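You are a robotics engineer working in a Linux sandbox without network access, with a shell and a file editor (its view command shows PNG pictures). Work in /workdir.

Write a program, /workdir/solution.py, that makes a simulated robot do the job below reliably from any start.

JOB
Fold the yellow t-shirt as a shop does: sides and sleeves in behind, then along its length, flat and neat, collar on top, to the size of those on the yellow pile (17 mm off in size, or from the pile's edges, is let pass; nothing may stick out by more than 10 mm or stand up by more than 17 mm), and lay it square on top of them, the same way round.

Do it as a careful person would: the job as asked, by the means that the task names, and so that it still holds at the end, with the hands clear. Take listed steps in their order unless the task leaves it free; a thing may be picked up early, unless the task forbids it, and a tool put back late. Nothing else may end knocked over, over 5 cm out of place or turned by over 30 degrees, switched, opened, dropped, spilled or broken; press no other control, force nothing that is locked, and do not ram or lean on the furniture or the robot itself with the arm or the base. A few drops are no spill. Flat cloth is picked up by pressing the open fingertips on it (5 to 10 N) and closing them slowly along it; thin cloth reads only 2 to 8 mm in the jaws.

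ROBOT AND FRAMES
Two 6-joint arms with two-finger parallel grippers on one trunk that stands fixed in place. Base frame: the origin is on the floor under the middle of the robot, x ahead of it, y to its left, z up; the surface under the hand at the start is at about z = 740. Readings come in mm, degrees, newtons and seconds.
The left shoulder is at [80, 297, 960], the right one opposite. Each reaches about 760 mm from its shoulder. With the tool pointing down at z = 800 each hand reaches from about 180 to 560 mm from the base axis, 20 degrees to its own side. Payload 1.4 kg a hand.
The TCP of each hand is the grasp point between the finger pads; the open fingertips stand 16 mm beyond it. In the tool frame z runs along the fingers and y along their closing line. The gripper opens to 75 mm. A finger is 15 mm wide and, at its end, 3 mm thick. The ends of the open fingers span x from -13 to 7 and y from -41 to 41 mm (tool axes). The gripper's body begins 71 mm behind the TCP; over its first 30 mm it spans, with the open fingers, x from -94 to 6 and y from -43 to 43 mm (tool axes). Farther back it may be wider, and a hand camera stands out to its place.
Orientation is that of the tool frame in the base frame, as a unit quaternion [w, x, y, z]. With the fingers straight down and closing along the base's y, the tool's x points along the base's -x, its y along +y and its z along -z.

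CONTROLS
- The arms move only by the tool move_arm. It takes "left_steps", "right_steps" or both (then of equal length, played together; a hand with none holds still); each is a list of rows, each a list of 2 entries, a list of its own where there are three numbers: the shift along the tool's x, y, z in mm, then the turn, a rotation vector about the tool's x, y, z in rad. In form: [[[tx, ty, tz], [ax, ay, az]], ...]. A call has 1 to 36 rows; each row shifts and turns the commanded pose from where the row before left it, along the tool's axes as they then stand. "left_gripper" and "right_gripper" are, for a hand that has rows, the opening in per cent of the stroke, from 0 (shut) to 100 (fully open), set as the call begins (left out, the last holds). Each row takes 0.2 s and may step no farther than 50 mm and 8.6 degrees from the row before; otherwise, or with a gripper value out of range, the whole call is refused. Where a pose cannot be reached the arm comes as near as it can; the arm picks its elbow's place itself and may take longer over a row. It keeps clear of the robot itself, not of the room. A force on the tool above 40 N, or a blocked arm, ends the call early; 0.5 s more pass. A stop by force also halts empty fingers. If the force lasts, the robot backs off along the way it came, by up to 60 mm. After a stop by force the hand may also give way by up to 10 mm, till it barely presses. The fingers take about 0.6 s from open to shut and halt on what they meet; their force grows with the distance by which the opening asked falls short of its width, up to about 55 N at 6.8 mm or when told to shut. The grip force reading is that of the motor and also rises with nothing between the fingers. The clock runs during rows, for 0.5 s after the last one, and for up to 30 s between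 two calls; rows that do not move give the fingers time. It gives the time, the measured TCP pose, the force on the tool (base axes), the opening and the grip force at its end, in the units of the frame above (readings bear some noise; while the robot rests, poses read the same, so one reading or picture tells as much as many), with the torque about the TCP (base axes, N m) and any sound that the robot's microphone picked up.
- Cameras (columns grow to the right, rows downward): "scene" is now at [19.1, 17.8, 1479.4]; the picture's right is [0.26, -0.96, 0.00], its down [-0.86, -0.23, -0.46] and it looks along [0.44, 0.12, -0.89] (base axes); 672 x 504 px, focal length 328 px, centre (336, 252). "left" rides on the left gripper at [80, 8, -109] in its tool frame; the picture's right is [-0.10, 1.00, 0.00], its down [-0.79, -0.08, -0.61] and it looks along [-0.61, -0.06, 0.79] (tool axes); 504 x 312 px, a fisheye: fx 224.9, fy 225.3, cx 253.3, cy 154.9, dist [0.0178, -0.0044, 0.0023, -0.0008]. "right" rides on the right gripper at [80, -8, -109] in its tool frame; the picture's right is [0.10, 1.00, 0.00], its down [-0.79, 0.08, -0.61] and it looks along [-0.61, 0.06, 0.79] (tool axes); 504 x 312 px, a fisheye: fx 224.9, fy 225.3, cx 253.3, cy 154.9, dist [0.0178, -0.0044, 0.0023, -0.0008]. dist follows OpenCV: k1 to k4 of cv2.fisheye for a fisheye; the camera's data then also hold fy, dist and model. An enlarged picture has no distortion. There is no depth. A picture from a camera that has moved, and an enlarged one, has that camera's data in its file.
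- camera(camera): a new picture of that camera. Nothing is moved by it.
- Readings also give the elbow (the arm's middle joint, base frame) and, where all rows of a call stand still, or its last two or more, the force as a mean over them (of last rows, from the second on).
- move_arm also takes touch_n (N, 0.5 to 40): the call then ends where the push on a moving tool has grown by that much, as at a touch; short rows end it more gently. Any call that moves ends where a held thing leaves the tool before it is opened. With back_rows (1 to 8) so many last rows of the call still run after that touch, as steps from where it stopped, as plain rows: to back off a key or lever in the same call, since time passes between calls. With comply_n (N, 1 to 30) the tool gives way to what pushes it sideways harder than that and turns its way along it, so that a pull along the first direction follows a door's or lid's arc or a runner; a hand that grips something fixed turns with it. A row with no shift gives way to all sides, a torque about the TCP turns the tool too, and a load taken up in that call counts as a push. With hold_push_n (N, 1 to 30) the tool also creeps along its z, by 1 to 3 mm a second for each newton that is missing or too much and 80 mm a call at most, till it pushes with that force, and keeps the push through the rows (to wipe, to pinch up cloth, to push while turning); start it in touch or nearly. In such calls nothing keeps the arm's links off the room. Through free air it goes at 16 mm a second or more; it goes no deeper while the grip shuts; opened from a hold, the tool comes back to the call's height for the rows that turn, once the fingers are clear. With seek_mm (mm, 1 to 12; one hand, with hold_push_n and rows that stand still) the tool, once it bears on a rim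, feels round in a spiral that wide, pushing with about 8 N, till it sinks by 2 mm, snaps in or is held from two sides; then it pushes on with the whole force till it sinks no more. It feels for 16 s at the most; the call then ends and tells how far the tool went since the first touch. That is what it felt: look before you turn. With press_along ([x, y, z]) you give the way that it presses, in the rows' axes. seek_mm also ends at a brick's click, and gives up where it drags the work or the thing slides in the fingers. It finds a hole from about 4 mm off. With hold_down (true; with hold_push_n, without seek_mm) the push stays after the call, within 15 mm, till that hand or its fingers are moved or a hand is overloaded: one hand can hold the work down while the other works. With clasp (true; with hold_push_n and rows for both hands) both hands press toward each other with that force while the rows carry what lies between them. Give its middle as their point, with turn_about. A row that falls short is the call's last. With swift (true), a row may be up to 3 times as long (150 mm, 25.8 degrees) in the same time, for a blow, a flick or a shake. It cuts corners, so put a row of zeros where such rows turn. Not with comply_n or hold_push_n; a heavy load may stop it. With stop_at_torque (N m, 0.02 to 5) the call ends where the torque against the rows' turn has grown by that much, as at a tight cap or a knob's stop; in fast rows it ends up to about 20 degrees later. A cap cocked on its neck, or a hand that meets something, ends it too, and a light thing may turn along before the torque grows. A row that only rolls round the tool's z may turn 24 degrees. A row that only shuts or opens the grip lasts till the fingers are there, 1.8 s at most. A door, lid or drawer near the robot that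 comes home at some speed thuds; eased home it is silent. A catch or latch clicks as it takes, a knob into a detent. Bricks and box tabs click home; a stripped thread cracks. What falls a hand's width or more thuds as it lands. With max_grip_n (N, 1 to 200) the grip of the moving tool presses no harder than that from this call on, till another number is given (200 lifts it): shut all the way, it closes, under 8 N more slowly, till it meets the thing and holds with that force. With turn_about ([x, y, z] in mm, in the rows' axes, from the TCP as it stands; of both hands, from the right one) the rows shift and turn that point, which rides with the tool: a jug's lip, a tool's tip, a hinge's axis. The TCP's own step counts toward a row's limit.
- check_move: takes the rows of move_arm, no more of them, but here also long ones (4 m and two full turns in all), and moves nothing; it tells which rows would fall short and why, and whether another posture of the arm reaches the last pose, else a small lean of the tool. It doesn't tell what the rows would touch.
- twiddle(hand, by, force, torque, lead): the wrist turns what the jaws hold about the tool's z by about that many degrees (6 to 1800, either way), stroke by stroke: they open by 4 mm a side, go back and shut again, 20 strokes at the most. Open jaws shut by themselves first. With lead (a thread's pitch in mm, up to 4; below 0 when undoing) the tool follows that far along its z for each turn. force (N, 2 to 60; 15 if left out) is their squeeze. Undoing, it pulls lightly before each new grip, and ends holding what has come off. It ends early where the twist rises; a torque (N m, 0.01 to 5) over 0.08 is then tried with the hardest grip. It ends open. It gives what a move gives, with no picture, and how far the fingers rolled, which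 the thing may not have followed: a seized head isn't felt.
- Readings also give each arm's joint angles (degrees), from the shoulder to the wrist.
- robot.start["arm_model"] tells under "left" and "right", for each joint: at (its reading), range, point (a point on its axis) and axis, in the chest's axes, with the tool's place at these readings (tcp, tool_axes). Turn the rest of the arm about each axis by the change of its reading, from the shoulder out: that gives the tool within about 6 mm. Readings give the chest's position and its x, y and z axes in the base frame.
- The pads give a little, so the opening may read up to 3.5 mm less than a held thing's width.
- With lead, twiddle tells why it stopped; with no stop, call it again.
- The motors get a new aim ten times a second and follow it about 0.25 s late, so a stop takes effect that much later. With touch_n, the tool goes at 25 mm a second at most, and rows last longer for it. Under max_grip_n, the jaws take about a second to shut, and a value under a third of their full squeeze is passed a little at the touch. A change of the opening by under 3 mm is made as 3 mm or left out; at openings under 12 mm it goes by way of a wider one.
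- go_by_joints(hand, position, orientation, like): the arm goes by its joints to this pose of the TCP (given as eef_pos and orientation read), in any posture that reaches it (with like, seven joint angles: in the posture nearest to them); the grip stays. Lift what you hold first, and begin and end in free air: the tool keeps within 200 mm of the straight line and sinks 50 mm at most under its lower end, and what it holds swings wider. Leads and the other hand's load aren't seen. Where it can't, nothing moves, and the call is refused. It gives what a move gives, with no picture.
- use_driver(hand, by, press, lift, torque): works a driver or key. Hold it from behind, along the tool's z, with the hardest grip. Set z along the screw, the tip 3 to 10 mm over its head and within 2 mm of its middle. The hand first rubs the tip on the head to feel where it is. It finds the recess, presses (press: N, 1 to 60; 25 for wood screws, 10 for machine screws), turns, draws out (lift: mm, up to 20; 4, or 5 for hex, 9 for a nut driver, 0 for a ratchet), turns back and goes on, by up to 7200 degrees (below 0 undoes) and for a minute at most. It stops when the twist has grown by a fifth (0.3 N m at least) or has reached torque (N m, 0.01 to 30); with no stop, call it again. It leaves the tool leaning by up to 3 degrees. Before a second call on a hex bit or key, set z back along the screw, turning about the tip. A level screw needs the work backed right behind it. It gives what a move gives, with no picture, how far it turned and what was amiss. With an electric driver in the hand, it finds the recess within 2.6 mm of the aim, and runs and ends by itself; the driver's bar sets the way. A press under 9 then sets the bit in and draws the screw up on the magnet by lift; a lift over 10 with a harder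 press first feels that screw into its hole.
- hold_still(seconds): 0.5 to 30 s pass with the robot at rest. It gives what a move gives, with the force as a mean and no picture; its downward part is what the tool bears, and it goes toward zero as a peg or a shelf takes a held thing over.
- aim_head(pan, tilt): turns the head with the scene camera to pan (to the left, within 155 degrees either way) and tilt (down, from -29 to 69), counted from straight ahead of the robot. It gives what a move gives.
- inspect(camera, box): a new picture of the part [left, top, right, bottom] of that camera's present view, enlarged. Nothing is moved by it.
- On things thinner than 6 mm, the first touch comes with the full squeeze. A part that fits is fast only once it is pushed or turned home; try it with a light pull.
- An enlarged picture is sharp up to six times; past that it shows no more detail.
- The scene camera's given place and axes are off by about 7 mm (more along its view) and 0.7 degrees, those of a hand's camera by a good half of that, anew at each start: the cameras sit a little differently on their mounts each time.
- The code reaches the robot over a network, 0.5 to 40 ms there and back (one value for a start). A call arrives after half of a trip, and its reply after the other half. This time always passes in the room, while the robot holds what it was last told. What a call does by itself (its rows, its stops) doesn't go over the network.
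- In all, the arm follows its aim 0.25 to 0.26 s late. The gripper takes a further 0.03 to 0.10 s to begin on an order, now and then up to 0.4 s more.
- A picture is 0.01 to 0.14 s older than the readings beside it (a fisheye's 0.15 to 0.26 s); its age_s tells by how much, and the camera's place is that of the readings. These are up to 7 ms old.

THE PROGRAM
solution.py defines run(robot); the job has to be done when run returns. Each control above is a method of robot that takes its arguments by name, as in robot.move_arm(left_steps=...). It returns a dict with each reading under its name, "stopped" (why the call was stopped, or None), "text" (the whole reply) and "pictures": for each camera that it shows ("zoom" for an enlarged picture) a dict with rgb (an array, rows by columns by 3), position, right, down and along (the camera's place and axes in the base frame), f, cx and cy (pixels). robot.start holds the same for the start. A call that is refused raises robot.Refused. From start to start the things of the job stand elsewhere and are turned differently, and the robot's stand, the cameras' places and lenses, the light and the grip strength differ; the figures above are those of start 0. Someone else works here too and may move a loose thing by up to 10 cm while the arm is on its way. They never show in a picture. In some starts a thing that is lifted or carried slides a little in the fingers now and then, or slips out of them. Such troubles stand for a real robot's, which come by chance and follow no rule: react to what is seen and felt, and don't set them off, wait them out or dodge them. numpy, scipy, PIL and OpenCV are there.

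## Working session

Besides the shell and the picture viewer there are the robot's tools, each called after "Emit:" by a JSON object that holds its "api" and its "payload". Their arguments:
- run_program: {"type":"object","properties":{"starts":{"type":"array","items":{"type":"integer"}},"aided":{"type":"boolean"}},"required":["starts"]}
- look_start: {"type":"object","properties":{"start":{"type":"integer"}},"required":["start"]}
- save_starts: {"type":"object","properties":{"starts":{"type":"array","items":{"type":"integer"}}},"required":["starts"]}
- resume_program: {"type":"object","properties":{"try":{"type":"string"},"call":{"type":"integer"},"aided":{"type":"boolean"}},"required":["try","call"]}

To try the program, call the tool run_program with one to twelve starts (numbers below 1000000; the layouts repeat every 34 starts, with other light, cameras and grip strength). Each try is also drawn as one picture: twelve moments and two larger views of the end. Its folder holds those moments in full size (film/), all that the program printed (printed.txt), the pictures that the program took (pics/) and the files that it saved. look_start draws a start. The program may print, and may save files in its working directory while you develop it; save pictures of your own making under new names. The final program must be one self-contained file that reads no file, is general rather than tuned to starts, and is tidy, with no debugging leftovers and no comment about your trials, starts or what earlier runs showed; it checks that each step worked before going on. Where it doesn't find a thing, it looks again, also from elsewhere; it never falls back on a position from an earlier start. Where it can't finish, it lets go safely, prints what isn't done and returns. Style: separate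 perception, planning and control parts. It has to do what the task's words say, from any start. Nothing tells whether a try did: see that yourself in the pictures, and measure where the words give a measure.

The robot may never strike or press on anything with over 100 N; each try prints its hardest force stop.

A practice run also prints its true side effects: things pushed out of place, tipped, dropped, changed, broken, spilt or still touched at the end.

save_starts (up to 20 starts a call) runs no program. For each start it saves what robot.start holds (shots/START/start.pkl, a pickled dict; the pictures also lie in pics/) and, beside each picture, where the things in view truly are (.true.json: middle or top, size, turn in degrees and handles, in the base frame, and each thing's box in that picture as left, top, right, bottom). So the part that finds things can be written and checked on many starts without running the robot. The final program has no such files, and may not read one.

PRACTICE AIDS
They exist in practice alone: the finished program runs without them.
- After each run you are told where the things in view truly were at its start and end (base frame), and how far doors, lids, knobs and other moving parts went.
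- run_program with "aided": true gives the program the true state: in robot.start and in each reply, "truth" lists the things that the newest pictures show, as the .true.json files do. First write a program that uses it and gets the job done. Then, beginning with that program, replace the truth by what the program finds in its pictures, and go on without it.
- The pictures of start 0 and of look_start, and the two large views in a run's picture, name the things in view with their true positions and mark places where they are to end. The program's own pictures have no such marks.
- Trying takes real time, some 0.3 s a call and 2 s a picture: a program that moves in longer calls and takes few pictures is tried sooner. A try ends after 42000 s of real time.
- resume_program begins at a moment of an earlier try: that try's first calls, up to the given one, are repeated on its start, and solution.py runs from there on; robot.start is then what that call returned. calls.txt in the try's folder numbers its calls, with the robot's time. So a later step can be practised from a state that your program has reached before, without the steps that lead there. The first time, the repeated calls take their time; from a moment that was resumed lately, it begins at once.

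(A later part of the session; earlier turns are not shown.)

```bash
cd /workdir/dev; ls -la; cat mkf.sh; wc -l f?.py dbg2.py; cat f1.py
```

```text
total 1760
drwxr-xr-x 2 agent agent   4096 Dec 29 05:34 .
drwxr-xr-x 8 agent agent   4096 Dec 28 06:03 ..
-rw-r--r-- 1 agent agent   2309 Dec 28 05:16 base.py
-rw-r--r-- 1 agent agent 957351 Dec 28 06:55 coll.pkl
-rw-r--r-- 1 agent agent  15602 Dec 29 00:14 ctl.py
-rw-r--r-- 1 agent agent   3960 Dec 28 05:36 ctl0.py
-rw-r--r-- 1 agent agent  14362 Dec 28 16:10 ctl1.py
-rw-r--r-- 1 agent agent   1497 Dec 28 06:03 dbg.py
-rw-r--r-- 1 agent agent   3895 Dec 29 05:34 dbg2.py
-rw-r--r-- 1 agent agent  32360 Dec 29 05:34 f1.py
-rw-r--r-- 1 agent agent  10733 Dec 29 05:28 f2.py
-rw-r--r-- 1 agent agent  28158 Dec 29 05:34 f3.py
-rw-r--r-- 1 agent agent   9186 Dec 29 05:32 f3_old.py
-rw-r--r-- 1 agent agent  24115 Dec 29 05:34 f4.py
-rw-r--r-- 1 agent agent   8237 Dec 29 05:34 f5.py
-rw-r--r-- 1 agent agent   3083 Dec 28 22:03 fake.py
-rw-r--r-- 1 agent agent   1528 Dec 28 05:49 fit1.py
-rw-r--r-- 1 agent agent   1279 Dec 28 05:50 fit2.py
-rw-r--r-- 1 agent agent   1256 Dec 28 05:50 fit3.py
-rw-r--r-- 1 agent agent    572 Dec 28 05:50 fit4.py
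-rw-r--r-- 1 agent agent   1381 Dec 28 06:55 fit5.py
-rw-r--r-- 1 agent agent   1825 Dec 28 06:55 fit6.py
-rw-r--r-- 1 agent agent   1464 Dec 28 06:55 fit7.py
-rw-r--r-- 1 agent agent   1123 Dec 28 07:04 fit8.py
-rw-r--r-- 1 agent agent   1276 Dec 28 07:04 fit9.py
-rw-r--r-- 1 agent agent    248 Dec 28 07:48 head.py
-rw-r--r-- 1 agent agent   7731 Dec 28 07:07 job0.py
-rw-r--r-- 1 agent agent  11730 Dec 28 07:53 job1.py
-rw-r--r-- 1 agent agent  23505 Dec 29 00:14 job10.py
-rw-r--r-- 1 agent agent  25923 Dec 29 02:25 job11.py
-rw-r--r-- 1 agent agent  16595 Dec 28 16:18 job2.py
-rw-r--r-- 1 agent agent   6353 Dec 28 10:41 job3.py
-rw-r--r-- 1 agent agent   6700 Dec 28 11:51 job4.py
-rw-r--r-- 1 agent agent   6316 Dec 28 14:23 job5.py
-rw-r--r-- 1 agent agent  10037 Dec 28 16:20 job6.py
-rw-r--r-- 1 agent agent  10812 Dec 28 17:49 job7.py
-rw-r--r-- 1 agent agent  15190 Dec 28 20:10 job8.py
-rw-r--r-- 1 agent agent  18548 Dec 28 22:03 job9.py
-rw-r--r-- 1 agent agent  10284 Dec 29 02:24 kin.py
-rw-r--r-- 1 agent agent   6844 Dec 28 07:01 kin0.py
-rw-r--r-- 1 agent agent   9518 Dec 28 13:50 kin1.py
-rw-r--r-- 1 agent agent   9851 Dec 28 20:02 kin2.py
-rw-r--r-- 1 agent agent   9979 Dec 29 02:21 kin3.py
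-rw-r--r-- 1 agent agent    804 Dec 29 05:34 lib.py
-rwxr-xr-x 1 agent agent    127 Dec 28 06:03 mk.sh
-rwxr-xr-x 1 agent agent    340 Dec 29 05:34 mkf.sh
-rw-r--r-- 1 agent agent    961 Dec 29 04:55 off.py
-rw-r--r-- 1 agent agent   3599 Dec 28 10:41 p10.py
-rw-r--r-- 1 agent agent   4530 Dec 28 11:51 p11.py
-rw-r--r-- 1 agent agent   3844 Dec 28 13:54 p12.py
-rw-r--r-- 1 agent agent   1195 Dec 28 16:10 p13.py
-rw-r--r-- 1 agent agent   4568 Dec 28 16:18 p14.py
-rw-r--r-- 1 agent agent   4410 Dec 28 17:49 p15.py
-rw-r--r-- 1 agent agent   3235 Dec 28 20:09 p16.py
-rw-r--r-- 1 agent agent   3249 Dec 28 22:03 p17.py
-rw-r--r-- 1 agent agent   3446 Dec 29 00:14 p18.py
-rw-r--r-- 1 agent agent   3480 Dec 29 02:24 p19.py
-rw-r--r-- 1 agent agent    900 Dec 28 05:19 p2.py
-rw-r--r-- 1 agent agent   2052 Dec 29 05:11 p20.py
-rw-r--r-- 1 agent agent   1137 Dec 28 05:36 p3.py
-rw-r--r-- 1 agent agent   1365 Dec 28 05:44 p4.py
-rw-r--r-- 1 agent agent   9198 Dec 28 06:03 p5.py
-rw-r--r-- 1 agent agent   2858 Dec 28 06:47 p6.py
-rw-r--r-- 1 agent agent   1963 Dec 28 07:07 p7.py
-rw-r--r-- 1 agent agent   2473 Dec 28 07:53 p8.py
-rw-r--r-- 1 agent agent   2985 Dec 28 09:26 p9.py
-rw-r--r-- 1 agent agent   1028 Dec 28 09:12 p9a.py
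-rw-r--r-- 1 agent agent  16890 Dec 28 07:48 per.py
-rw-r--r-- 1 agent agent   3066 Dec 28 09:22 per2.py
-rw-r--r-- 1 agent agent   3819 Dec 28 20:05 per3.py
-rw-r--r-- 1 agent agent    765 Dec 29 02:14 pk.py
-rw-r--r-- 1 agent agent   1302 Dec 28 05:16 probe1.py
-rw-r--r-- 1 agent agent    653 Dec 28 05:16 reach.py
-rw-r--r-- 1 agent agent   4060 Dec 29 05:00 sheet.py
-rw-r--r-- 1 agent agent   4364 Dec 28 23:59 stereo.py
-rw-r--r-- 1 agent agent   1320 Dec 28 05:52 t1.py
-rw-r--r-- 1 agent agent    819 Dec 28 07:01 t10.py
-rw-r--r-- 1 agent agent   1028 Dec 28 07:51 t11.py
-rw-r--r-- 1 agent agent   1329 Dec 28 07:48 t12.py
-rw-r--r-- 1 agent agent    948 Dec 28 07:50 t13.py
-rw-r--r-- 1 agent agent   1304 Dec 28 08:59 t14.py
-rw-r--r-- 1 agent agent    785 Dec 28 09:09 t15.py
-rw-r--r-- 1 agent agent   1328 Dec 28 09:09 t16.py
-rw-r--r-- 1 agent agent   1111 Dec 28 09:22 t17.py
-rw-r--r-- 1 agent agent   1053 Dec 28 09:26 t18.py
-rw-r--r-- 1 agent agent    895 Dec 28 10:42 t19.py
-rw-r--r-- 1 agent agent   1264 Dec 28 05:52 t2.py
-rw-r--r-- 1 agent agent   1529 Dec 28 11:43 t20.py
-rw-r--r-- 1 agent agent   1345 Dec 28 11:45 t21.py
-rw-r--r-- 1 agent agent   1336 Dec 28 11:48 t22.py
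-rw-r--r-- 1 agent agent   1403 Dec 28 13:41 t23.py
-rw-r--r-- 1 agent agent    771 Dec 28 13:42 t24.py
-rw-r--r-- 1 agent agent    853 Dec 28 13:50 t25.py
-rw-r--r-- 1 agent agent    673 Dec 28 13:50 t26.py
-rw-r--r-- 1 agent agent    590 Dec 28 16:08 t27.py
-rw-r--r-- 1 agent agent   1655 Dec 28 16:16 t28.py
-rw-r--r-- 1 agent agent   1019 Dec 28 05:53 t3.py
-rw-r--r-- 1 agent agent   1217 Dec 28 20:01 t30.py
-rw-r--r-- 1 agent agent   1228 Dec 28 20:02 t31.py
-rw-r--r-- 1 agent agent    983 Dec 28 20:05 t32.py
-rw-r--r-- 1 agent agent    514 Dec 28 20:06 t33.py
-rw-r--r-- 1 agent agent   1169 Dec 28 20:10 t34.py
-rw-r--r-- 1 agent agent   1085 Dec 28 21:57 t35.py
-rw-r--r-- 1 agent agent    756 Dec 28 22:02 t36.py
-rw-r--r-- 1 agent agent   1460 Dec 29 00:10 t37.py
-rw-r--r-- 1 agent agent    640 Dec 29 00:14 t38.py
-rw-r--r-- 1 agent agent   1876 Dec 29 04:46 t39.py
-rw-r--r-- 1 agent agent   1389 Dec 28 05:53 t4.py
-rw-r--r-- 1 agent agent    939 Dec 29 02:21 t40.py
-rw-r--r-- 1 agent agent    369 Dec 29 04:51 t41.py
-rw-r--r-- 1 agent agent    577 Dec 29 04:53 t42.py
-rw-r--r-- 1 agent agent   2177 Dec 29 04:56 t43.py
-rw-r--r-- 1 agent agent   2181 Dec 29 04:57 t44.py
-rw-r--r-- 1 agent agent   1224 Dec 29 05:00 t45.py
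-rw-r--r-- 1 agent agent    525 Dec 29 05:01 t46.py
-rw-r--r-- 1 agent agent   1124 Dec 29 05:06 t47.py
-rw-r--r-- 1 agent agent    958 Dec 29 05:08 t48.py
-rw-r--r-- 1 agent agent    679 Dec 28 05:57 t5.py
-rw-r--r-- 1 agent agent    622 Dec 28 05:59 t6.py
-rw-r--r-- 1 agent agent   1168 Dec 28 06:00 t7.py
-rw-r--r-- 1 agent agent    361 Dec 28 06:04 t8.py
-rw-r--r-- 1 agent agent    883 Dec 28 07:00 t9.py
-rw-r--r-- 1 agent agent    946 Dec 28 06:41 tops.py
-rw-r--r-- 1 agent agent   1421 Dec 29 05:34 u1.py
-rw-r--r-- 1 agent agent   3129 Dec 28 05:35 viz.py
-rw-r--r-- 1 agent agent    650 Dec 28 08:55 zs.py
#!/bin/sh
# mkf.sh tail.py : development build;  mkf.sh : final build
cd /workdir/dev
if [ -n "$1" ]; then cat f1.py f2.py f3.py f4.py f5.py dbg2.py "$@" > ../solution.py
else cat f1.py f2.py f3.py f4.py f5.py | grep -vE '^\s*(if astray: )?(note|state|keep|peek|probe|hard|shot)\(' > ../solution.py; fi
python3 -m py_compile ../solution.py
   649 f1.py
   200 f2.py
   504 f3.py
   473 f4.py
   180 f5.py
    62 dbg2.py
  2068 total
"""Folds the yellow t-shirt as a shop does and lays it square on the pile.

The shirt is turned, laid on its face with one side folded in, folded on the other side and along its length, and then
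drawn onto the pile and squared up. Lengths are in mm and angles in degrees; joint angles and rotation vectors are in
radians. The parts of this file: geometry, perception, planning (arms, cloth), control, and the job itself.
"""
import contextlib
import copy
from dataclasses import astuple, dataclass, replace

import cv2
import numpy as np
from scipy import ndimage
from scipy.optimize import least_squares
from scipy.spatial import cKDTree
from scipy.spatial.transform import Rotation as Rot


class Setback(Exception):
    """A step has gone wrong; another look and another try may mend it."""


# ---------------------------------------------------------------- geometry

def wrap(degrees):
    return (degrees + 180) % 360 - 180


def direction(degrees):
    return np.array([np.cos(np.radians(degrees)), np.sin(np.radians(degrees))])


def bearing(way):
    return np.degrees(np.arctan2(way[..., 1], way[..., 0]))


def rotated(point, degrees):
    return point[0] * direction(degrees) + point[1] * direction(degrees + 90)


def rectangle(u0, u1, half_width):
    return np.array([(u0, half_width), (u0, -half_width), (u1, -half_width), (u1, half_width)], float)


def mirrored(half):
    """The whole outline from its left half, which ends on the middle line."""
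    return np.vstack([half, np.array(half[-2::-1]) * (1, -1)])


def along_outline(outline, spacing):
    return np.vstack([np.linspace(a, b, max(1, int(np.linalg.norm(b - a) / spacing)), endpoint=False)
                      for a, b in zip(outline, np.roll(outline, -1, 0))])


def signed_area(ring):
    return (ring[:, 0] * np.roll(ring[:, 1], -1) - ring[:, 1] * np.roll(ring[:, 0], -1)).sum() / 2


def outward_normals(ring, reach):
    tangent = np.roll(ring, -reach, 0) - np.roll(ring, reach, 0)
    tangent /= np.linalg.norm(tangent, axis=1, keepdims=True) + 1e-9
    return np.sign(signed_area(ring)) * tangent[:, ::-1] * (1, -1)


def line_fit(x, y):
    """Slope and offset of a line through the points, little swayed by bumps."""
    fit = np.polyfit(x, y, 1)
    for _ in range(5):
        fit = np.polyfit(x, y, 1, w=1 / np.hypot(1, (y - np.polyval(fit, x)) / 3))
    return fit


class Frame:
    """A shirt's place on the table: u runs toward the collar from the middle of the other end, v to the left."""

    def __init__(self, origin, angle):
        self.origin, self.angle = np.array(origin, float), float(angle)
        self.u, self.v = direction(angle), direction(angle + 90)

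    @classmethod
    def through(cls, point, xy, angle):
        """The frame at this angle whose point (u, v) lies at xy."""
        return cls(xy - rotated(point, angle), angle)

    def at(self, u, v):
        return self.origin + np.multiply.outer(u, self.u) + np.multiply.outer(v, self.v)

    def put(self, points):
        return self.at(*np.moveaxis(np.asarray(points, float), -1, 0))

    def local(self, xy):
        return (np.asarray(xy) - self.origin) @ np.array([self.u, self.v]).T

    def moved(self, shift, turn=0.0, about=(0, 0)):
        """The frame with its point `about` shifted along u and v, and turned about that point."""
        return Frame.through(about, self.put(np.add(about, shift)), self.angle + turn)


TABLE_Z = 740.0
PLATE = np.array([[-120.0, -415.0, 820.0], [163.0, 415.0, 882.0]])      # the box that carries the arms

OPEN_MIDDLE = (216.0, 0.0)
OPEN_OUTLINE = mirrored([(0, 164.5), (259, 165), (261, 169), (251, 195), (252, 204), (330, 256), (339, 255), (363, 216),
                         (388, 170), (406, 127), (430, 65), (442, 53), (433, 42), (428, 22), (427, 0)])
FIRST_FOLD = np.array([(0.0, 96.0), (418.0, 99.0)])        # its line, on the shirt lying face down
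FLAPPED_OUTLINE = np.vstack([FIRST_FOLD, OPEN_OUTLINE[OPEN_OUTLINE[:, 1] < 80]])

FOLDED_LENGTH, FOLDED_WIDTH = 229.0, 189.0
FOLDED_MIDDLE = (112.0, 0.0)
PILE_OUTLINE = mirrored([(1, 50), (9, 85), (25, 91), (200, 91), (204, 88), (213, 62), (221, 50), (214, 38), (210, 0)])
PILE_MIDDLE = (110.0, 0.0)
PILE_TOP_Z, PILE_RIM_Z = 782.0, 768.0       # where cloth comes to lie on the pile, and where its outline is widest
PRINT_HEIGHT = 22.0                         # of the folded shirt's print over what the shirt lies on


# ---------------------------------------------------------------- perception

class Camera:
    """A picture with its lens and its pose in the base frame."""

    def __init__(self, picture):
        self.rgb = picture["rgb"]
        self.position = np.array(picture["position"], float)
        axes = np.array([picture["right"], picture["down"], picture["along"]], float).T
        self.axes = Rot.from_matrix(axes).as_matrix()
        self.focal = np.array([picture["f"], picture.get("fy", picture["f"])], float)
        self.centre = np.array([picture["cx"], picture["cy"]], float) - 0.5
        self.dist = np.array(picture["dist"]) if picture.get("model") == "fisheye" else None

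    def moved(self, change, pivot):
        """The camera shifted by change[:3] and turned by the rotation vector change[3:] about the pivot."""
        other, turn = copy.copy(self), Rot.from_rotvec(change[3:]).as_matrix()
        other.position = pivot + turn @ (self.position - pivot) + change[:3]
        other.axes = turn @ self.axes
        return other

    def _bend(self, angle):
        return 1 + sum(k * angle ** (2 * i + 2) for i, k in enumerate(self.dist))

    def project(self, points):
        local = (np.asarray(points, float) - self.position) @ self.axes
        if self.dist is None:
            return self.centre + self.focal * local[..., :2] / local[..., 2:]
        radius = np.linalg.norm(local[..., :2], axis=-1, keepdims=True) + 1e-9
        angle = np.arctan2(radius, local[..., 2:])
        return self.centre + self.focal * local[..., :2] / radius * angle * self._bend(angle)

    def pixels(self, xy, z):
        return self.project(np.concatenate([xy, np.full_like(xy[..., :1], z)], -1)).astype(np.float32)

    def local_rays(self, pixels):
        flat = (np.asarray(pixels, float) - self.centre) / self.focal
        if self.dist is None:
            rays = np.concatenate([flat, np.ones_like(flat[..., :1])], -1)
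            return rays / np.linalg.norm(rays, axis=-1, keepdims=True)
        angle = radius = np.linalg.norm(flat, axis=-1, keepdims=True) + 1e-9
        for _ in range(5):
            angle = radius / self._bend(angle)
        return np.concatenate([flat / radius * np.sin(angle), np.cos(angle)], -1)

    def hit(self, local_rays, z):
        """Where rays meet the level plane at height z."""
        rays = local_rays @ self.axes.T
        return self.position[:2] + rays[:, :2] * ((z - self.position[2]) / np.minimum(rays[:, 2], -0.02))[:, None]

    def seen_at(self, xy, z, plane):
        """Where points at height z appear in a view from above that is drawn for the height of the plane."""
        foot, height = self.position[:2], self.position[2]
        return foot + (xy - foot) * (height - plane) / (height - z)


class Grid:
    """The cells of a view from above: rows run against x, columns against y."""

    X, Y, CELL = (960, 60), (700, -760), 1.5

    def __init__(self):
        x, y = np.arange(*self.X, -self.CELL), np.arange(*self.Y, -self.CELL)
        self.xy = np.stack(np.meshgrid(x, y, indexing="ij"), -1)

    def index(self, xy):
        """(column, row) of base-frame points."""
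        return (self.xy[0, 0] - xy)[..., ::-1] / self.CELL

    def point(self, index):
        return self.xy[0, 0] - self.CELL * np.asarray(index, float)[..., ::-1]

    def fill(self, polygon):
        mask = np.zeros(self.xy.shape[:2], np.uint8)
        cv2.fillPoly(mask, [np.round(self.index(polygon) * 16).astype(np.int32)], 1, shift=4)
        return mask > 0

    def sample(self, image, xy):
        at = self.index(xy)
< truncated lines 336-535 >
...nd_edge(self, frame, end, v_range):
        """v and u along the cloth's collar end (end 1) or other end (end -1)."""
        u, v = np.arange(-60.0, 520.0), np.arange(*v_range, dtype=float)
        cells = self._cells(frame, u, v).T
        return v[cells.any(1)], end * np.where(cells[cells.any(1)], end * u, -np.inf).max(1)


class SpreadShirt(Shirt):
    """A shirt lying wide. Its outline is bent smoothly onto the cloth's edge, to tell where each point has got to."""

    KNOTS = np.array([(u, v) for u in (0, 110, 220, 330, 440) for v in (-260, -130, 0, 130, 260)], float)
    FREEDOM = np.r_[40, 25, 25, [9] * len(KNOTS)]

    def __init__(self, stage, view, mask, guess):
        super().__init__(stage, view, mask)
        self.guess, self.weights = guess, np.zeros((len(self.FREEDOM), 2))
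        points, edge = along_outline(stage.outline, 5), guess.local(GRID.contour(mask))
        edge, edge_normals, basis = edge[::3], outward_normals(edge, 4)[::3], self._basis(points)
        for width in (30, 30, 20, 20, 14, 10, 10, 7, 7, 5, 5, 4, 4):
            bent = points + basis @ self.weights
            normals = outward_normals(bent, 1)
            ours, theirs = np.c_[bent, width * normals], np.c_[edge, width * edge_normals]
            i = np.r_[np.arange(len(bent)), cKDTree(ours).query(theirs)[1]]
            j = np.r_[cKDTree(theirs).query(ours)[1], np.arange(len(edge))]
            gaps = np.linalg.norm(edge[j] - bent[i], axis=1)
            trust = 1 / (1 + (gaps / width) ** 2) / width
            ways = np.vstack([normals[i], 0.15 * normals[i, ::-1] * (1, -1)]) * np.tile(trust, 2)[:, None]
            rows = (np.tile(basis[i], (2, 1))[:, :, None] * ways[:, None]).reshape(len(ways), -1)
            wanted = (np.tile(edge[j] - points[i], (2, 1)) * ways).sum(1)
            self.weights = np.linalg.solve(rows.T @ rows + 4 * np.eye(rows.shape[1]), rows.T @ wanted).reshape(-1, 2)
        self.fits = (gaps < 8).mean() > 0.72 and np.abs(self.weights[1:]).max() < 3.5
        hem, collar = self.at((0, 0)), self.at((430, 0))
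        self.frame = Frame(hem, guess.angle + wrap(bearing(collar - hem) - guess.angle))
        note(f"{stage.name}: shift {guess.local(hem)} {self.frame.angle - guess.angle:.1f} share {(gaps < 8).mean():.2f} strain {np.abs(self.weights[1:]).max():.1f} at {self.frame.put(OPEN_MIDDLE)} {self.frame.angle:.1f}")
        keep(stage.name, view, self.frame, [self.at(along_outline(stage.outline, 10))])

    def _basis(self, points):
        bumps = np.exp(-((points[..., None, :] - self.KNOTS) ** 2).sum(-1) / (2 * 110 ** 2))
        return np.concatenate([np.ones_like(points[..., :1]), (points - (220, 0)) / 200, bumps], -1) * self.FREEDOM

    def at(self, points):
        points = np.asarray(points, float)
        return self.guess.put(points + self._basis(points) @ self.weights)


class FoldedShirt(Shirt):
    """A shirt with both sides folded in: its frame runs along them."""

    def __init__(self, stage, view, mask, guess):
        super().__init__(stage, view, mask)
        length = stage.outline[:, 0].max()
        frame = Frame.through((length / 2, 0), GRID.xy[mask].mean(0), guess.angle)
        for _ in range(3):
            slope, offset = np.mean([line_fit(*self.side_edge(frame, side, (20, length - 45))) for side in (1, -1)], 0)
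            frame = frame.moved((0, offset), np.degrees(np.arctan(slope)))
            frame = frame.moved((np.median(self.end_edge(frame, -1, (-70, 70))[1]), 0))
        self.frame = Frame(frame.origin, wrap(frame.angle))
        self.sides = {side: self.side_edge(frame, side, (10, length - 35)) for side in (1, -1)}
        self.collar_end = self.end_edge(frame, 1, (-85, 85))
        self.length = np.percentile(self.collar_end[1], 95)
        self.width = np.median(self.sides[1][1]) - np.median(self.sides[-1][1])
        self.fits = abs(self.length - length) < 50 and abs(self.width - FOLDED_WIDTH) < 40
        ring = frame.local(GRID.contour(mask))
        self.rim = np.c_[ring, outward_normals(ring, 5)][::2]
        note(f"{stage.name}: at {frame.origin} {frame.angle:.1f} shift {guess.local(frame.origin)} {frame.angle - guess.angle:.1f} left {self.sides[1][1][::int(length / 10)]} right {self.sides[-1][1][::int(length / 10)]} end {self.length:.0f} width {self.width:.0f} {self.collar_end[1][::17]}")
        keep(stage.name, view, frame, [frame.put(stage.outline)], z=view.z, u=(-40, length + 30), v=(-150, 150))

    def side_at(self, side, u):
        return float(np.interp(u, *self.sides[side]))


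class Packet(FoldedShirt):
    """The fully folded shirt. Where its edges don't stand out, it is followed by its print."""

    PRINT_U, PRINT_V = (6, 170), (-57, 58)

    def __init__(self, stage, view, mask, guess):
        super().__init__(stage, view, mask, guess)
        # A thick thing seen at a slant looks larger than it is; two heights together leave its true outline.
        self.field = GRID.distance(mask & View(view.camera, view.z - 4).cloth & View(view.camera, view.z + 4).cloth)
        self.template = self._print(view.camera, ink(view.camera.rgb), self.frame, TABLE_Z + PRINT_HEIGHT, 0)

    def _print(self, camera, image, frame, z, margin):
        u, v = (np.arange(a - margin, b + margin, GRID.CELL) for a, b in (self.PRINT_U, self.PRINT_V))
        pixels = camera.pixels(frame.at(*np.meshgrid(u, v, indexing="ij")), z)
        return cv2.GaussianBlur(cv2.remap(image, pixels, None, cv2.INTER_LINEAR), (0, 0), 1.2)

    def find_print(self, camera, guess, reach=45, turn=24):
        """The shirt's frame on the pile as its print tells it, or None."""
        image, found = ink(camera.rgb), []
        for angle in np.arange(-turn, turn + 1, 1.5):
            frame = guess.moved((0, 0), angle, FOLDED_MIDDLE)
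            seen = self._print(camera, image, frame, PILE_TOP_Z + PRINT_HEIGHT, reach)
            scores = np.nan_to_num(cv2.matchTemplate(seen, self.template, cv2.TM_CCOEFF_NORMED))
            _, score, _, place = cv2.minMaxLoc(scores)
            found.append((score, frame.angle, *frame.put(np.array(place[::-1]) * GRID.CELL - reach + FOLDED_MIDDLE)))
        found = np.array(found)
        _, angle, *middle = np.average(found, 0, np.exp((found[:, 0] - found[:, 0].max()) / 0.015))
        note(f"  print {guess.local(middle) - FOLDED_MIDDLE} {angle - guess.angle:.1f} score {found[:, 0].max():.2f}")
        return Frame.through(FOLDED_MIDDLE, middle, angle) if found[:, 0].max() > 0.45 else None

    def find_on_pile(self, camera, bare, guess):
        """The shirt's frame on the pile, seen from above, or None. `bare` is the distance field of the pile alone.

        The print gives a first idea; then the outlines of shirt and pile together have to make the one that is seen.
        """
        printed = self.find_print(camera, guess)
        if printed is None:
            return None
        rays = edge_rays(camera)
        heights = np.interp(printed.local(camera.hit(rays, PILE_TOP_Z + 12))[:, 0], (150, 215), (PRINT_HEIGHT - 2, 7))
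        edge = printed.local(camera.hit(rays, PILE_TOP_Z + heights)) - FOLDED_MIDDLE
        to_pile = GRID.sample(bare, camera.hit(rays, PILE_RIM_Z))
        near = np.nonzero((np.minimum(to_pile, GRID.sample(self.field, self.frame.put(edge + FOLDED_MIDDLE))) < 25)
                          & (to_pile > -8))[0]
        if len(near) < 100:
            return printed
        edge, to_pile = edge[near[::len(near) // 100]], to_pile[near[::len(near) // 100]]
        steps = np.arange(-20, 21, 2.0)
        moves = np.stack(np.meshgrid(steps, steps, steps[::2] / 2), -1).reshape(-1, 3)
        (u, v), (cos, sin) = np.moveaxis(edge - moves[:, None, :2], -1, 0), direction(moves[:, 2:])
        points = np.stack([u * cos + v * sin, v * cos - u * sin], -1)
        gaps = np.minimum(GRID.sample(self.field, self.frame.put(points + FOLDED_MIDDLE)), to_pile)
        costs = 12 * np.log1p((gaps / 4) ** 2).mean(1) + ((moves / (7, 7, 4)) ** 2).sum(1) / 2
        move = np.average(moves, 0, np.exp(costs.min() - costs))
        note(f"  union {move} cost {costs.min():.1f} overhang {np.percentile(to_pile, [50, 90, 98])}")
        return printed.moved(move[:2], move[2], FOLDED_MIDDLE)


@dataclass(eq=False)
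class Stage:
    """A stage of the folding: the shirt's outline, the height at which it shows, and how it is measured."""
    name: str
    outline: np.ndarray
    z: float
    kind: type


OPEN = Stage("open", OPEN_OUTLINE, TABLE_Z + 2, SpreadShirt)
FLAPPED = Stage("folded on one side", FLAPPED_OUTLINE, TABLE_Z + 2, SpreadShirt)
STRIP = Stage("folded on both sides", rectangle(0, 430, FOLDED_WIDTH / 2), TABLE_Z + 6, FoldedShirt)
PACKET = Stage("folded", rectangle(0, 225, FOLDED_WIDTH / 2), TABLE_Z + 14, Packet)


def follow_edges(view, mask, rim, guess, reach, turn):
    """The frame in which the rim (u, v, outward normal) lies on the cloth's edge, or None. The robot may hide some."""
    bright = view.render(brightness(view.camera.rgb, 1.0))
    dark = ndimage.binary_dilation(bright < 0.5 * np.percentile(bright[mask], 25), iterations=3) & ~mask
    field, dark, points, normals = GRID.distance(mask), dark.astype(np.float32), rim[:, :2], rim[:, 2:]

    def place(x):
        return guess.moved(x[:2], x[2], points.mean(0))

    def gaps(x):
        hidden = GRID.sample(dark, place(x).put(points + 5 * normals)) > 0.5
        return np.where(hidden, 4.0, GRID.sample(field, place(x).put(points)))

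    def fit(x, width):
        return least_squares(gaps, x, loss="cauchy", f_scale=width, x_scale=[1, 1, 0.6], max_nfev=15)

    shifts = (-0.6 * reach, 0, 0.6 * reach)
    starts = sorted(((du, dv, angle) for du in shifts for dv in shifts for angle in (-turn / 2, turn / 2)),
                    key=lambda x: np.minimum(np.abs(gaps(x)), 25).sum())
    x = fit(min((fit(x, 6) for x in starts[:3]), key=lambda result: result.cost).x, 2.5).x
    note(f"  edges {x} share {(np.abs(gaps(x)) < 3.5).mean():.2f}")
    sound = (np.abs(gaps(x)) < 3.5).mean() > 0.35 and np.hypot(*x[:2]) < 1.6 * reach and abs(x[2]) < 2 * turn
    return place(x) if sound else None


class Eyes:
    """Finds the shirt and the pile with the scene camera."""

    AIMS = ((-10, 60), (-24, 64), (4, 56), (-10, 60))      # of the head: pan and tilt

    def __init__(self, robot):
        self.robot, self.scene, self.pile, self.pile_view = robot, None, None, None

    def close_up(self, polygon, z):
        """An enlarged picture of the polygon."""
        pixels, size = self.scene.pixels(polygon, z), np.array(self.scene.rgb.shape[1::-1])
        half = min((np.ptp(pixels, axis=0) / size).max(), 1) * size / 2
        middle = np.clip((pixels.max(0) + pixels.min(0)) / 2, half, size - half)
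        box = [int(x) for x in np.r_[middle - half, middle + half]]
        return Camera(self.robot.inspect(camera="scene", box=box)["pictures"]["zoom"])

    def _view(self, polygon, z):
        return View(self.close_up(polygon, z), z, polygon)

    def _off_pile(self):
        return True if self.pile is None else ~GRID.fill(self.pile.put(rectangle(-14, 234, 106)))

    def glimpse(self, stage, guess):
        """The patch of cloth that lies where the shirt is guessed to be."""
        around = rectangle(-60, stage.outline[:, 0].max() + 60, 300 if stage.kind is SpreadShirt else 200)
        view = self._view(guess.put(around), stage.z)
        return Shirt(stage, view, view.patch(guess.put(stage.outline), self._off_pile()))

    def _measure(self, stage, guess):
        """The shirt near the guess, if it lies there as it should at this stage; else None."""
        seen = self.glimpse(stage, guess)
        fullness = GRID.area(seen.mask) / abs(signed_area(stage.outline))
        note(f"  area {fullness:.2f} whole {seen.view.shows_all_of(seen.mask)}")
        if not (0.8 < fullness < 1.25 and seen.view.shows_all_of(seen.mask)):
            return None
        shirt = stage.kind(stage, seen.view, seen.mask, guess)
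        return shirt if shirt.fits else None

    def search(self, stages):
        """Look all over the table for the pile, and for the shirt at one of the (stage, angles)."""
        for pan, tilt in self.AIMS:
            self.robot.aim_head(pan=pan, tilt=tilt)
            self.scene = Camera(self.robot.camera(camera="scene")["pictures"]["scene"])
            for stage, angles in stages:
                rough = match_outline((View(self.scene, stage.z).cloth & self._off_pile()) - 0.5, stage.outline, angles)
                pile = find_pile(View(self.scene, PILE_RIM_Z), rough.put(stage.outline))
                note(f"SEARCH {stage.name} aim {pan} rough {rough.origin} {rough.angle:.0f} pile {pile and (pile.put(PILE_MIDDLE), round(pile.angle, 1))}")
                self.pile = pile or self.pile
                shirt = self.pile and self._measure(stage, rough)
                if shirt:
                    return shirt
        raise Setback("the shirt can't be found lying flat" if self.pile else "the pile can't be found")

    def find(self, places):
        """The shirt at one of the (stage, frame), or wherever else it has got to."""
        for stage, frame in places:
            shirt = self._measure(stage, frame)
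            if shirt:
                return shirt
        return self.search([(stage, frame.angle + np.arange(-40, 41, 4)) for stage, frame in places])

    def measure_pile(self, packet):
        """Look closely at the pile. Gives False if it isn't where it was, after searching for it."""
        self.pile_view = self._view(self.pile.put(rectangle(-120, 350, 220)), PILE_RIM_Z)
        pile = find_pile(self.pile_view, packet.frame.put(rectangle(0, packet.length, packet.width / 2 + 5)))
        note(f"PILE {pile and (pile.put((108, 0)), round(pile.angle, 1))}")
        if pile is None:
            self.search([(PACKET, [packet.frame.angle])])
        self.pile = pile or self.pile
        return pile is not None

    def check_unmoved(self, view):
        """Make sure that no cloth has come to lie where the view showed none."""
        now = self._view(view.polygon, view.z)
        new = ndimage.binary_opening(now.cloth & view.seen & (GRID.distance(view.cloth) > 8), iterations=2)
        note(f"  new cloth {GRID.area(new):.0f}")
        if GRID.area(new) > 1500:
            raise Setback("something on the table has been moved")

    def follow(self, shirt, part, guess, reach, turn):
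        """The frame of a folded shirt that is being pulled, from a part of its rim that is on the table; or None."""
        rim = shirt.rim[part(*shirt.rim[:, :2].T)]
        view = self._view(guess.put(rim[:, :2].mean(0) + rectangle(-160, 160, 160)), shirt.stage.z)
        mask = view.patch(guess.put(rim[:, :2].mean(0) + rectangle(-50, 50, 50)))
        found = follow_edges(view, mask, rim, guess, reach, turn) if mask.any() else None
        keep("follow", view, guess, [(found or guess).put(rim[i:i + 1, :2]) for i in range(0, len(rim), 2)], z=view.z, u=(-90, 330), v=(-190, 190))
        return found
```

```bash
cd /workdir/dev; sed -n 160,385p f1.py
```

```text
    def hit(self, local_rays, z):
        """Where rays meet the level plane at height z."""
        rays = local_rays @ self.axes.T
        return self.position[:2] + rays[:, :2] * ((z - self.position[2]) / np.minimum(rays[:, 2], -0.02))[:, None]

    def seen_at(self, xy, z, plane):
        """Where points at height z appear in a view from above that is drawn for the height of the plane."""
        foot, height = self.position[:2], self.position[2]
        return foot + (xy - foot) * (height - plane) / (height - z)


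class Grid:
    """The cells of a view from above: rows run against x, columns against y."""

    X, Y, CELL = (960, 60), (700, -760), 1.5

    def __init__(self):
        x, y = np.arange(*self.X, -self.CELL), np.arange(*self.Y, -self.CELL)
        self.xy = np.stack(np.meshgrid(x, y, indexing="ij"), -1)

    def index(self, xy):
        """(column, row) of base-frame points."""
        return (self.xy[0, 0] - xy)[..., ::-1] / self.CELL

    def point(self, index):
        return self.xy[0, 0] - self.CELL * np.asarray(index, float)[..., ::-1]

    def fill(self, polygon):
        mask = np.zeros(self.xy.shape[:2], np.uint8)
        cv2.fillPoly(mask, [np.round(self.index(polygon) * 16).astype(np.int32)], 1, shift=4)
        return mask > 0

    def sample(self, image, xy):
        at = self.index(xy)
        return ndimage.map_coordinates(image, [at[..., 1], at[..., 0]], order=1, mode="nearest")

    def area(self, mask):
        return mask.sum() * self.CELL ** 2

    def contour(self, mask):
        contours, _ = cv2.findContours(mask.astype(np.uint8), cv2.RETR_EXTERNAL, cv2.CHAIN_APPROX_NONE)
        return self.point(max(contours, key=len)[:, 0])

    def distance(self, mask):
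        """The signed distance to the edge of the mask, below zero inside."""
        mask = mask.astype(np.uint8)
        outside = cv2.distanceTransform(1 - mask, cv2.DIST_L2, cv2.DIST_MASK_PRECISE)
        inside = cv2.distanceTransform(mask, cv2.DIST_L2, cv2.DIST_MASK_PRECISE)
        return cv2.GaussianBlur((outside - inside + mask - 0.5) * self.CELL, (0, 0), 1.0)


GRID = Grid()


def linear_light(rgb, blur):
    """The logarithm of each colour's light with the tone curve undone, so that sun and shade differ by a constant."""
    level = cv2.GaussianBlur(rgb.astype(np.float32), (0, 0), blur)
    return np.log((level + 6) / (268 - level))


def yellowness(rgb):
    light = linear_light(rgb, 0.8)
    return light[..., 1] - light[..., 2]


def brightness(rgb, blur=0.8):
    return cv2.GaussianBlur(rgb.max(2).astype(np.float32), (0, 0), blur)


def cloth_level(values):
    """The yellowness half way between the table's and the cloth's."""
    level = 0.8
    for _ in range(3):
        if min((values > level).sum(), (values < level).sum()) < 50:
            break
        level = (np.median(values[values > level]) + np.median(values[values < level])) / 2
    return float(np.clip(level, 0.55, 1.15))


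def ink(rgb):
    """1 on the shirt's print, which is darker and less red than the cloth round it; 0 on cloth, table and robot."""
    light = linear_light(rgb, 1.0)
    red, yellow = light[..., 0] - light[..., 1], light[..., 1] - light[..., 2]
    cloth = (yellow > 0.8) & (light[..., 0] > -1.15)
    if not cloth.any():
        return np.zeros_like(red)
    pale = np.clip((np.median(red[cloth]) - red - 0.15) / 0.3, 0, 1)
    coloured = np.clip((yellow - 0.2 * np.median(yellow[cloth])) / 0.1, 0, 1)
    return pale * coloured * (light[..., 1] < np.percentile(light[..., 1][cloth], 80))


def edge_rays(camera):
    """Rays (camera axes) down to the places where cloth meets table, leaving out the dark robot."""
    yellow, bright = yellowness(camera.rgb), brightness(camera.rgb)
    level = cloth_level(yellow[bright > 70])
    cloth = yellow > level
    if not (cloth & (bright > 70)).any():
        return np.zeros((0, 3))
    usable = ~ndimage.binary_dilation(bright < 0.5 * np.percentile(bright[cloth & (bright > 70)], 25), iterations=4)
    pixels = []
    for axis, (a, b) in enumerate(((np.s_[:, :-1], np.s_[:, 1:]), (np.s_[:-1], np.s_[1:]))):
        rows, columns = np.nonzero((cloth[a] != cloth[b]) & usable[a])
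        found = np.c_[columns, rows].astype(float)
        first, second = yellow[a][rows, columns], yellow[b][rows, columns]
        found[:, axis] += (level - first) / (second - first)
        pixels.append(found)
    rays = camera.local_rays(np.vstack(pixels))
    return rays[rays @ camera.axes[2] < -0.15]


def register(camera, field, z, prior, pivot):
    """Move the camera till the cloth edges that it sees lie on those of the distance field.

    Gives the move, its covariance, and which edge points then agree.
    """
    rays = edge_rays(camera)
    rays = rays[np.abs(GRID.sample(field, camera.hit(rays, z))) < 80]
    rays = rays[::max(1, len(rays) // 500)]
    change, belief = np.zeros(6), np.linalg.inv(prior)
    if len(rays) < 30:
        return change, prior, np.zeros(1, bool)

    def gaps(move):
        return GRID.sample(field, camera.moved(move, pivot).hit(rays, z))

    for width in (40, 30, 20, 14, 10, 7, 5, 4, 3, 2.5, 2, 2, 2):
        gap = gaps(change)
        slope = np.array([(gaps(change + step) - gap) / step.sum() for step in np.diag([0.3] * 3 + [0.001] * 3)]).T
        noise = np.maximum(np.linalg.norm(slope[:, 3:], axis=1) / camera.focal[0], 1.0)
        weight = 1 / (1 + (gap / noise / width) ** 2) ** 2 / (2 * noise * width) ** 2
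        normal = slope.T @ (weight[:, None] * slope) + belief
        change = change - np.linalg.solve(normal, slope.T @ (weight * gap) + belief @ change)
    return change, np.linalg.inv(normal), np.abs(gap) < 2.5 * noise


def fingertip_pixel(camera, expected):
    """The point of the dark finger near the expected pixel, or None where it doesn't stand out."""
    left, top = np.round(expected).astype(int) - 24
    window = brightness(camera.rgb, 0.7)[top:top + 60, left:left + 49]
    finger, ground = np.percentile(window[-15:], 10), np.percentile(window[:8], 10)
    labels, _ = ndimage.label(window < (finger + ground) / 2)
    if ground < 1.7 * finger + 10 or not labels[-1].any():
        return None
    rows, columns = np.nonzero(labels == np.bincount(labels[-1])[1:].argmax() + 1)
    point = rows <= rows.min() + 2
    if rows.min() < 3 or point.sum() > 24:
        return None
    return np.array([columns[point].mean() + left, rows.min() + top])


class View:
    """A picture (of the polygon) redrawn from above, as if all that it shows lay at height z."""

    def __init__(self, camera, z, polygon=None):
        self.camera, self.z, self.polygon, self.pixels = camera, z, polygon, camera.pixels(GRID.xy, z)
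        self.seen = self.render(np.ones(camera.rgb.shape[:2], np.float32)) > 0.999
        yellow = self.render(yellowness(camera.rgb))
        colour = cv2.GaussianBlur(self.render(camera.rgb.astype(np.float32)), (0, 0), 2)
        lit = colour.max(2) > 45
        cloth = (yellow > cloth_level(yellow[lit])) & lit & (colour[..., 1] > 0.56 * colour[..., 0])
        self.cloth = ndimage.binary_fill_holes(ndimage.binary_opening(cloth, iterations=2))

    def render(self, image):
        return cv2.remap(image, self.pixels, None, cv2.INTER_LINEAR)

    def patch(self, polygon, where=True):
        """The patch of cloth that covers most of the polygon; empty if there is none."""
        labels, _ = ndimage.label(self.cloth & where)
        counts = np.bincount(labels[GRID.fill(polygon)], minlength=2)[1:]
        return (labels == counts.argmax() + 1) & (counts.max() > 500)

    def shows_all_of(self, mask):
        return self.seen[ndimage.binary_dilation(mask, iterations=3)].all()


def match_outline(evidence, outline, angles):
    """The frame in which the outline holds most of the evidence and has least of it around."""
    step, size, middle = 4, 60, (outline[:, 0].max() / 2, 0)
    coarse = cv2.resize(evidence.astype(np.float32), None, fx=1 / step, fy=1 / step, interpolation=cv2.INTER_AREA)
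    coarse = cv2.copyMakeBorder(coarse, size, size, size, size, cv2.BORDER_CONSTANT, value=-0.5)
    matches = []
    for angle in angles:
        shape = Frame((0, 0), angle).put(outline - middle)
        body = np.zeros((2 * size + 1, 2 * size + 1), np.uint8)
        cv2.fillPoly(body, [np.round(size - shape[:, ::-1] / (GRID.CELL * step)).astype(np.int32)], 1)
        rim = cv2.dilate(body, np.ones((7, 7), np.uint8)) - body
        _, score, _, place = cv2.minMaxLoc(cv2.matchTemplate(coarse, body - rim.astype(np.float32), cv2.TM_CCORR))
        matches.append((score, angle, place))
    _, angle, place = max(matches)
    return Frame.through(middle, GRID.point((np.array(place) + 0.5) * step), angle)


def find_pile(view, shirt):
    """The frame of the pile's top shirt, or None. What lies in the polygon `shirt` is left out."""
    camera = view.camera
    plate = rectangle(*PLATE[:, 0], PLATE[1, 1])
    unknown = ndimage.binary_dilation(GRID.fill(camera.seen_at(shirt, TABLE_Z, view.z)), iterations=5)
    unknown |= GRID.fill(camera.seen_at(plate, PLATE[1, 2], view.z))
    rough = match_outline(np.where(unknown, -0.1, view.cloth - 0.5), PILE_OUTLINE, range(-90, 90, 4))
    field, points = GRID.distance(view.cloth & ~unknown), along_outline(PILE_OUTLINE, 4)
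    rim = rough.put(points)
    facing = ((camera.position[:2] - rim) * outward_normals(rim, 3)).sum(1) > 0
    clear = GRID.sample(GRID.distance(unknown), rim) > 20
    if clear.mean() < 0.4:
        return None

    def gaps(x):
        """Sides that face the camera stand out from the table at their foot, and less exactly."""
        edge = Frame(x[:2], x[2]).put(points)
        edge[facing] = camera.seen_at(edge[facing], TABLE_Z + 4, view.z)
        return (GRID.sample(field, edge) * np.where(facing, 0.3, 1.0))[clear]

    x = np.r_[rough.origin, rough.angle]
    for width in (12, 3):
        x = least_squares(gaps, x, loss="cauchy", f_scale=width, x_scale=[1, 1, 0.4]).x
    return Frame(x[:2], x[2]) if (np.abs(gaps(x)) < 6).mean() > 0.75 else None


class Shirt:
    """The shirt as it was seen at one stage of the folding."""

    def __init__(self, stage, view, mask):
        self.stage, self.view, self.mask, self.field = stage, view, mask, GRID.distance(mask)

    def _cells(self, frame, u, v):
```

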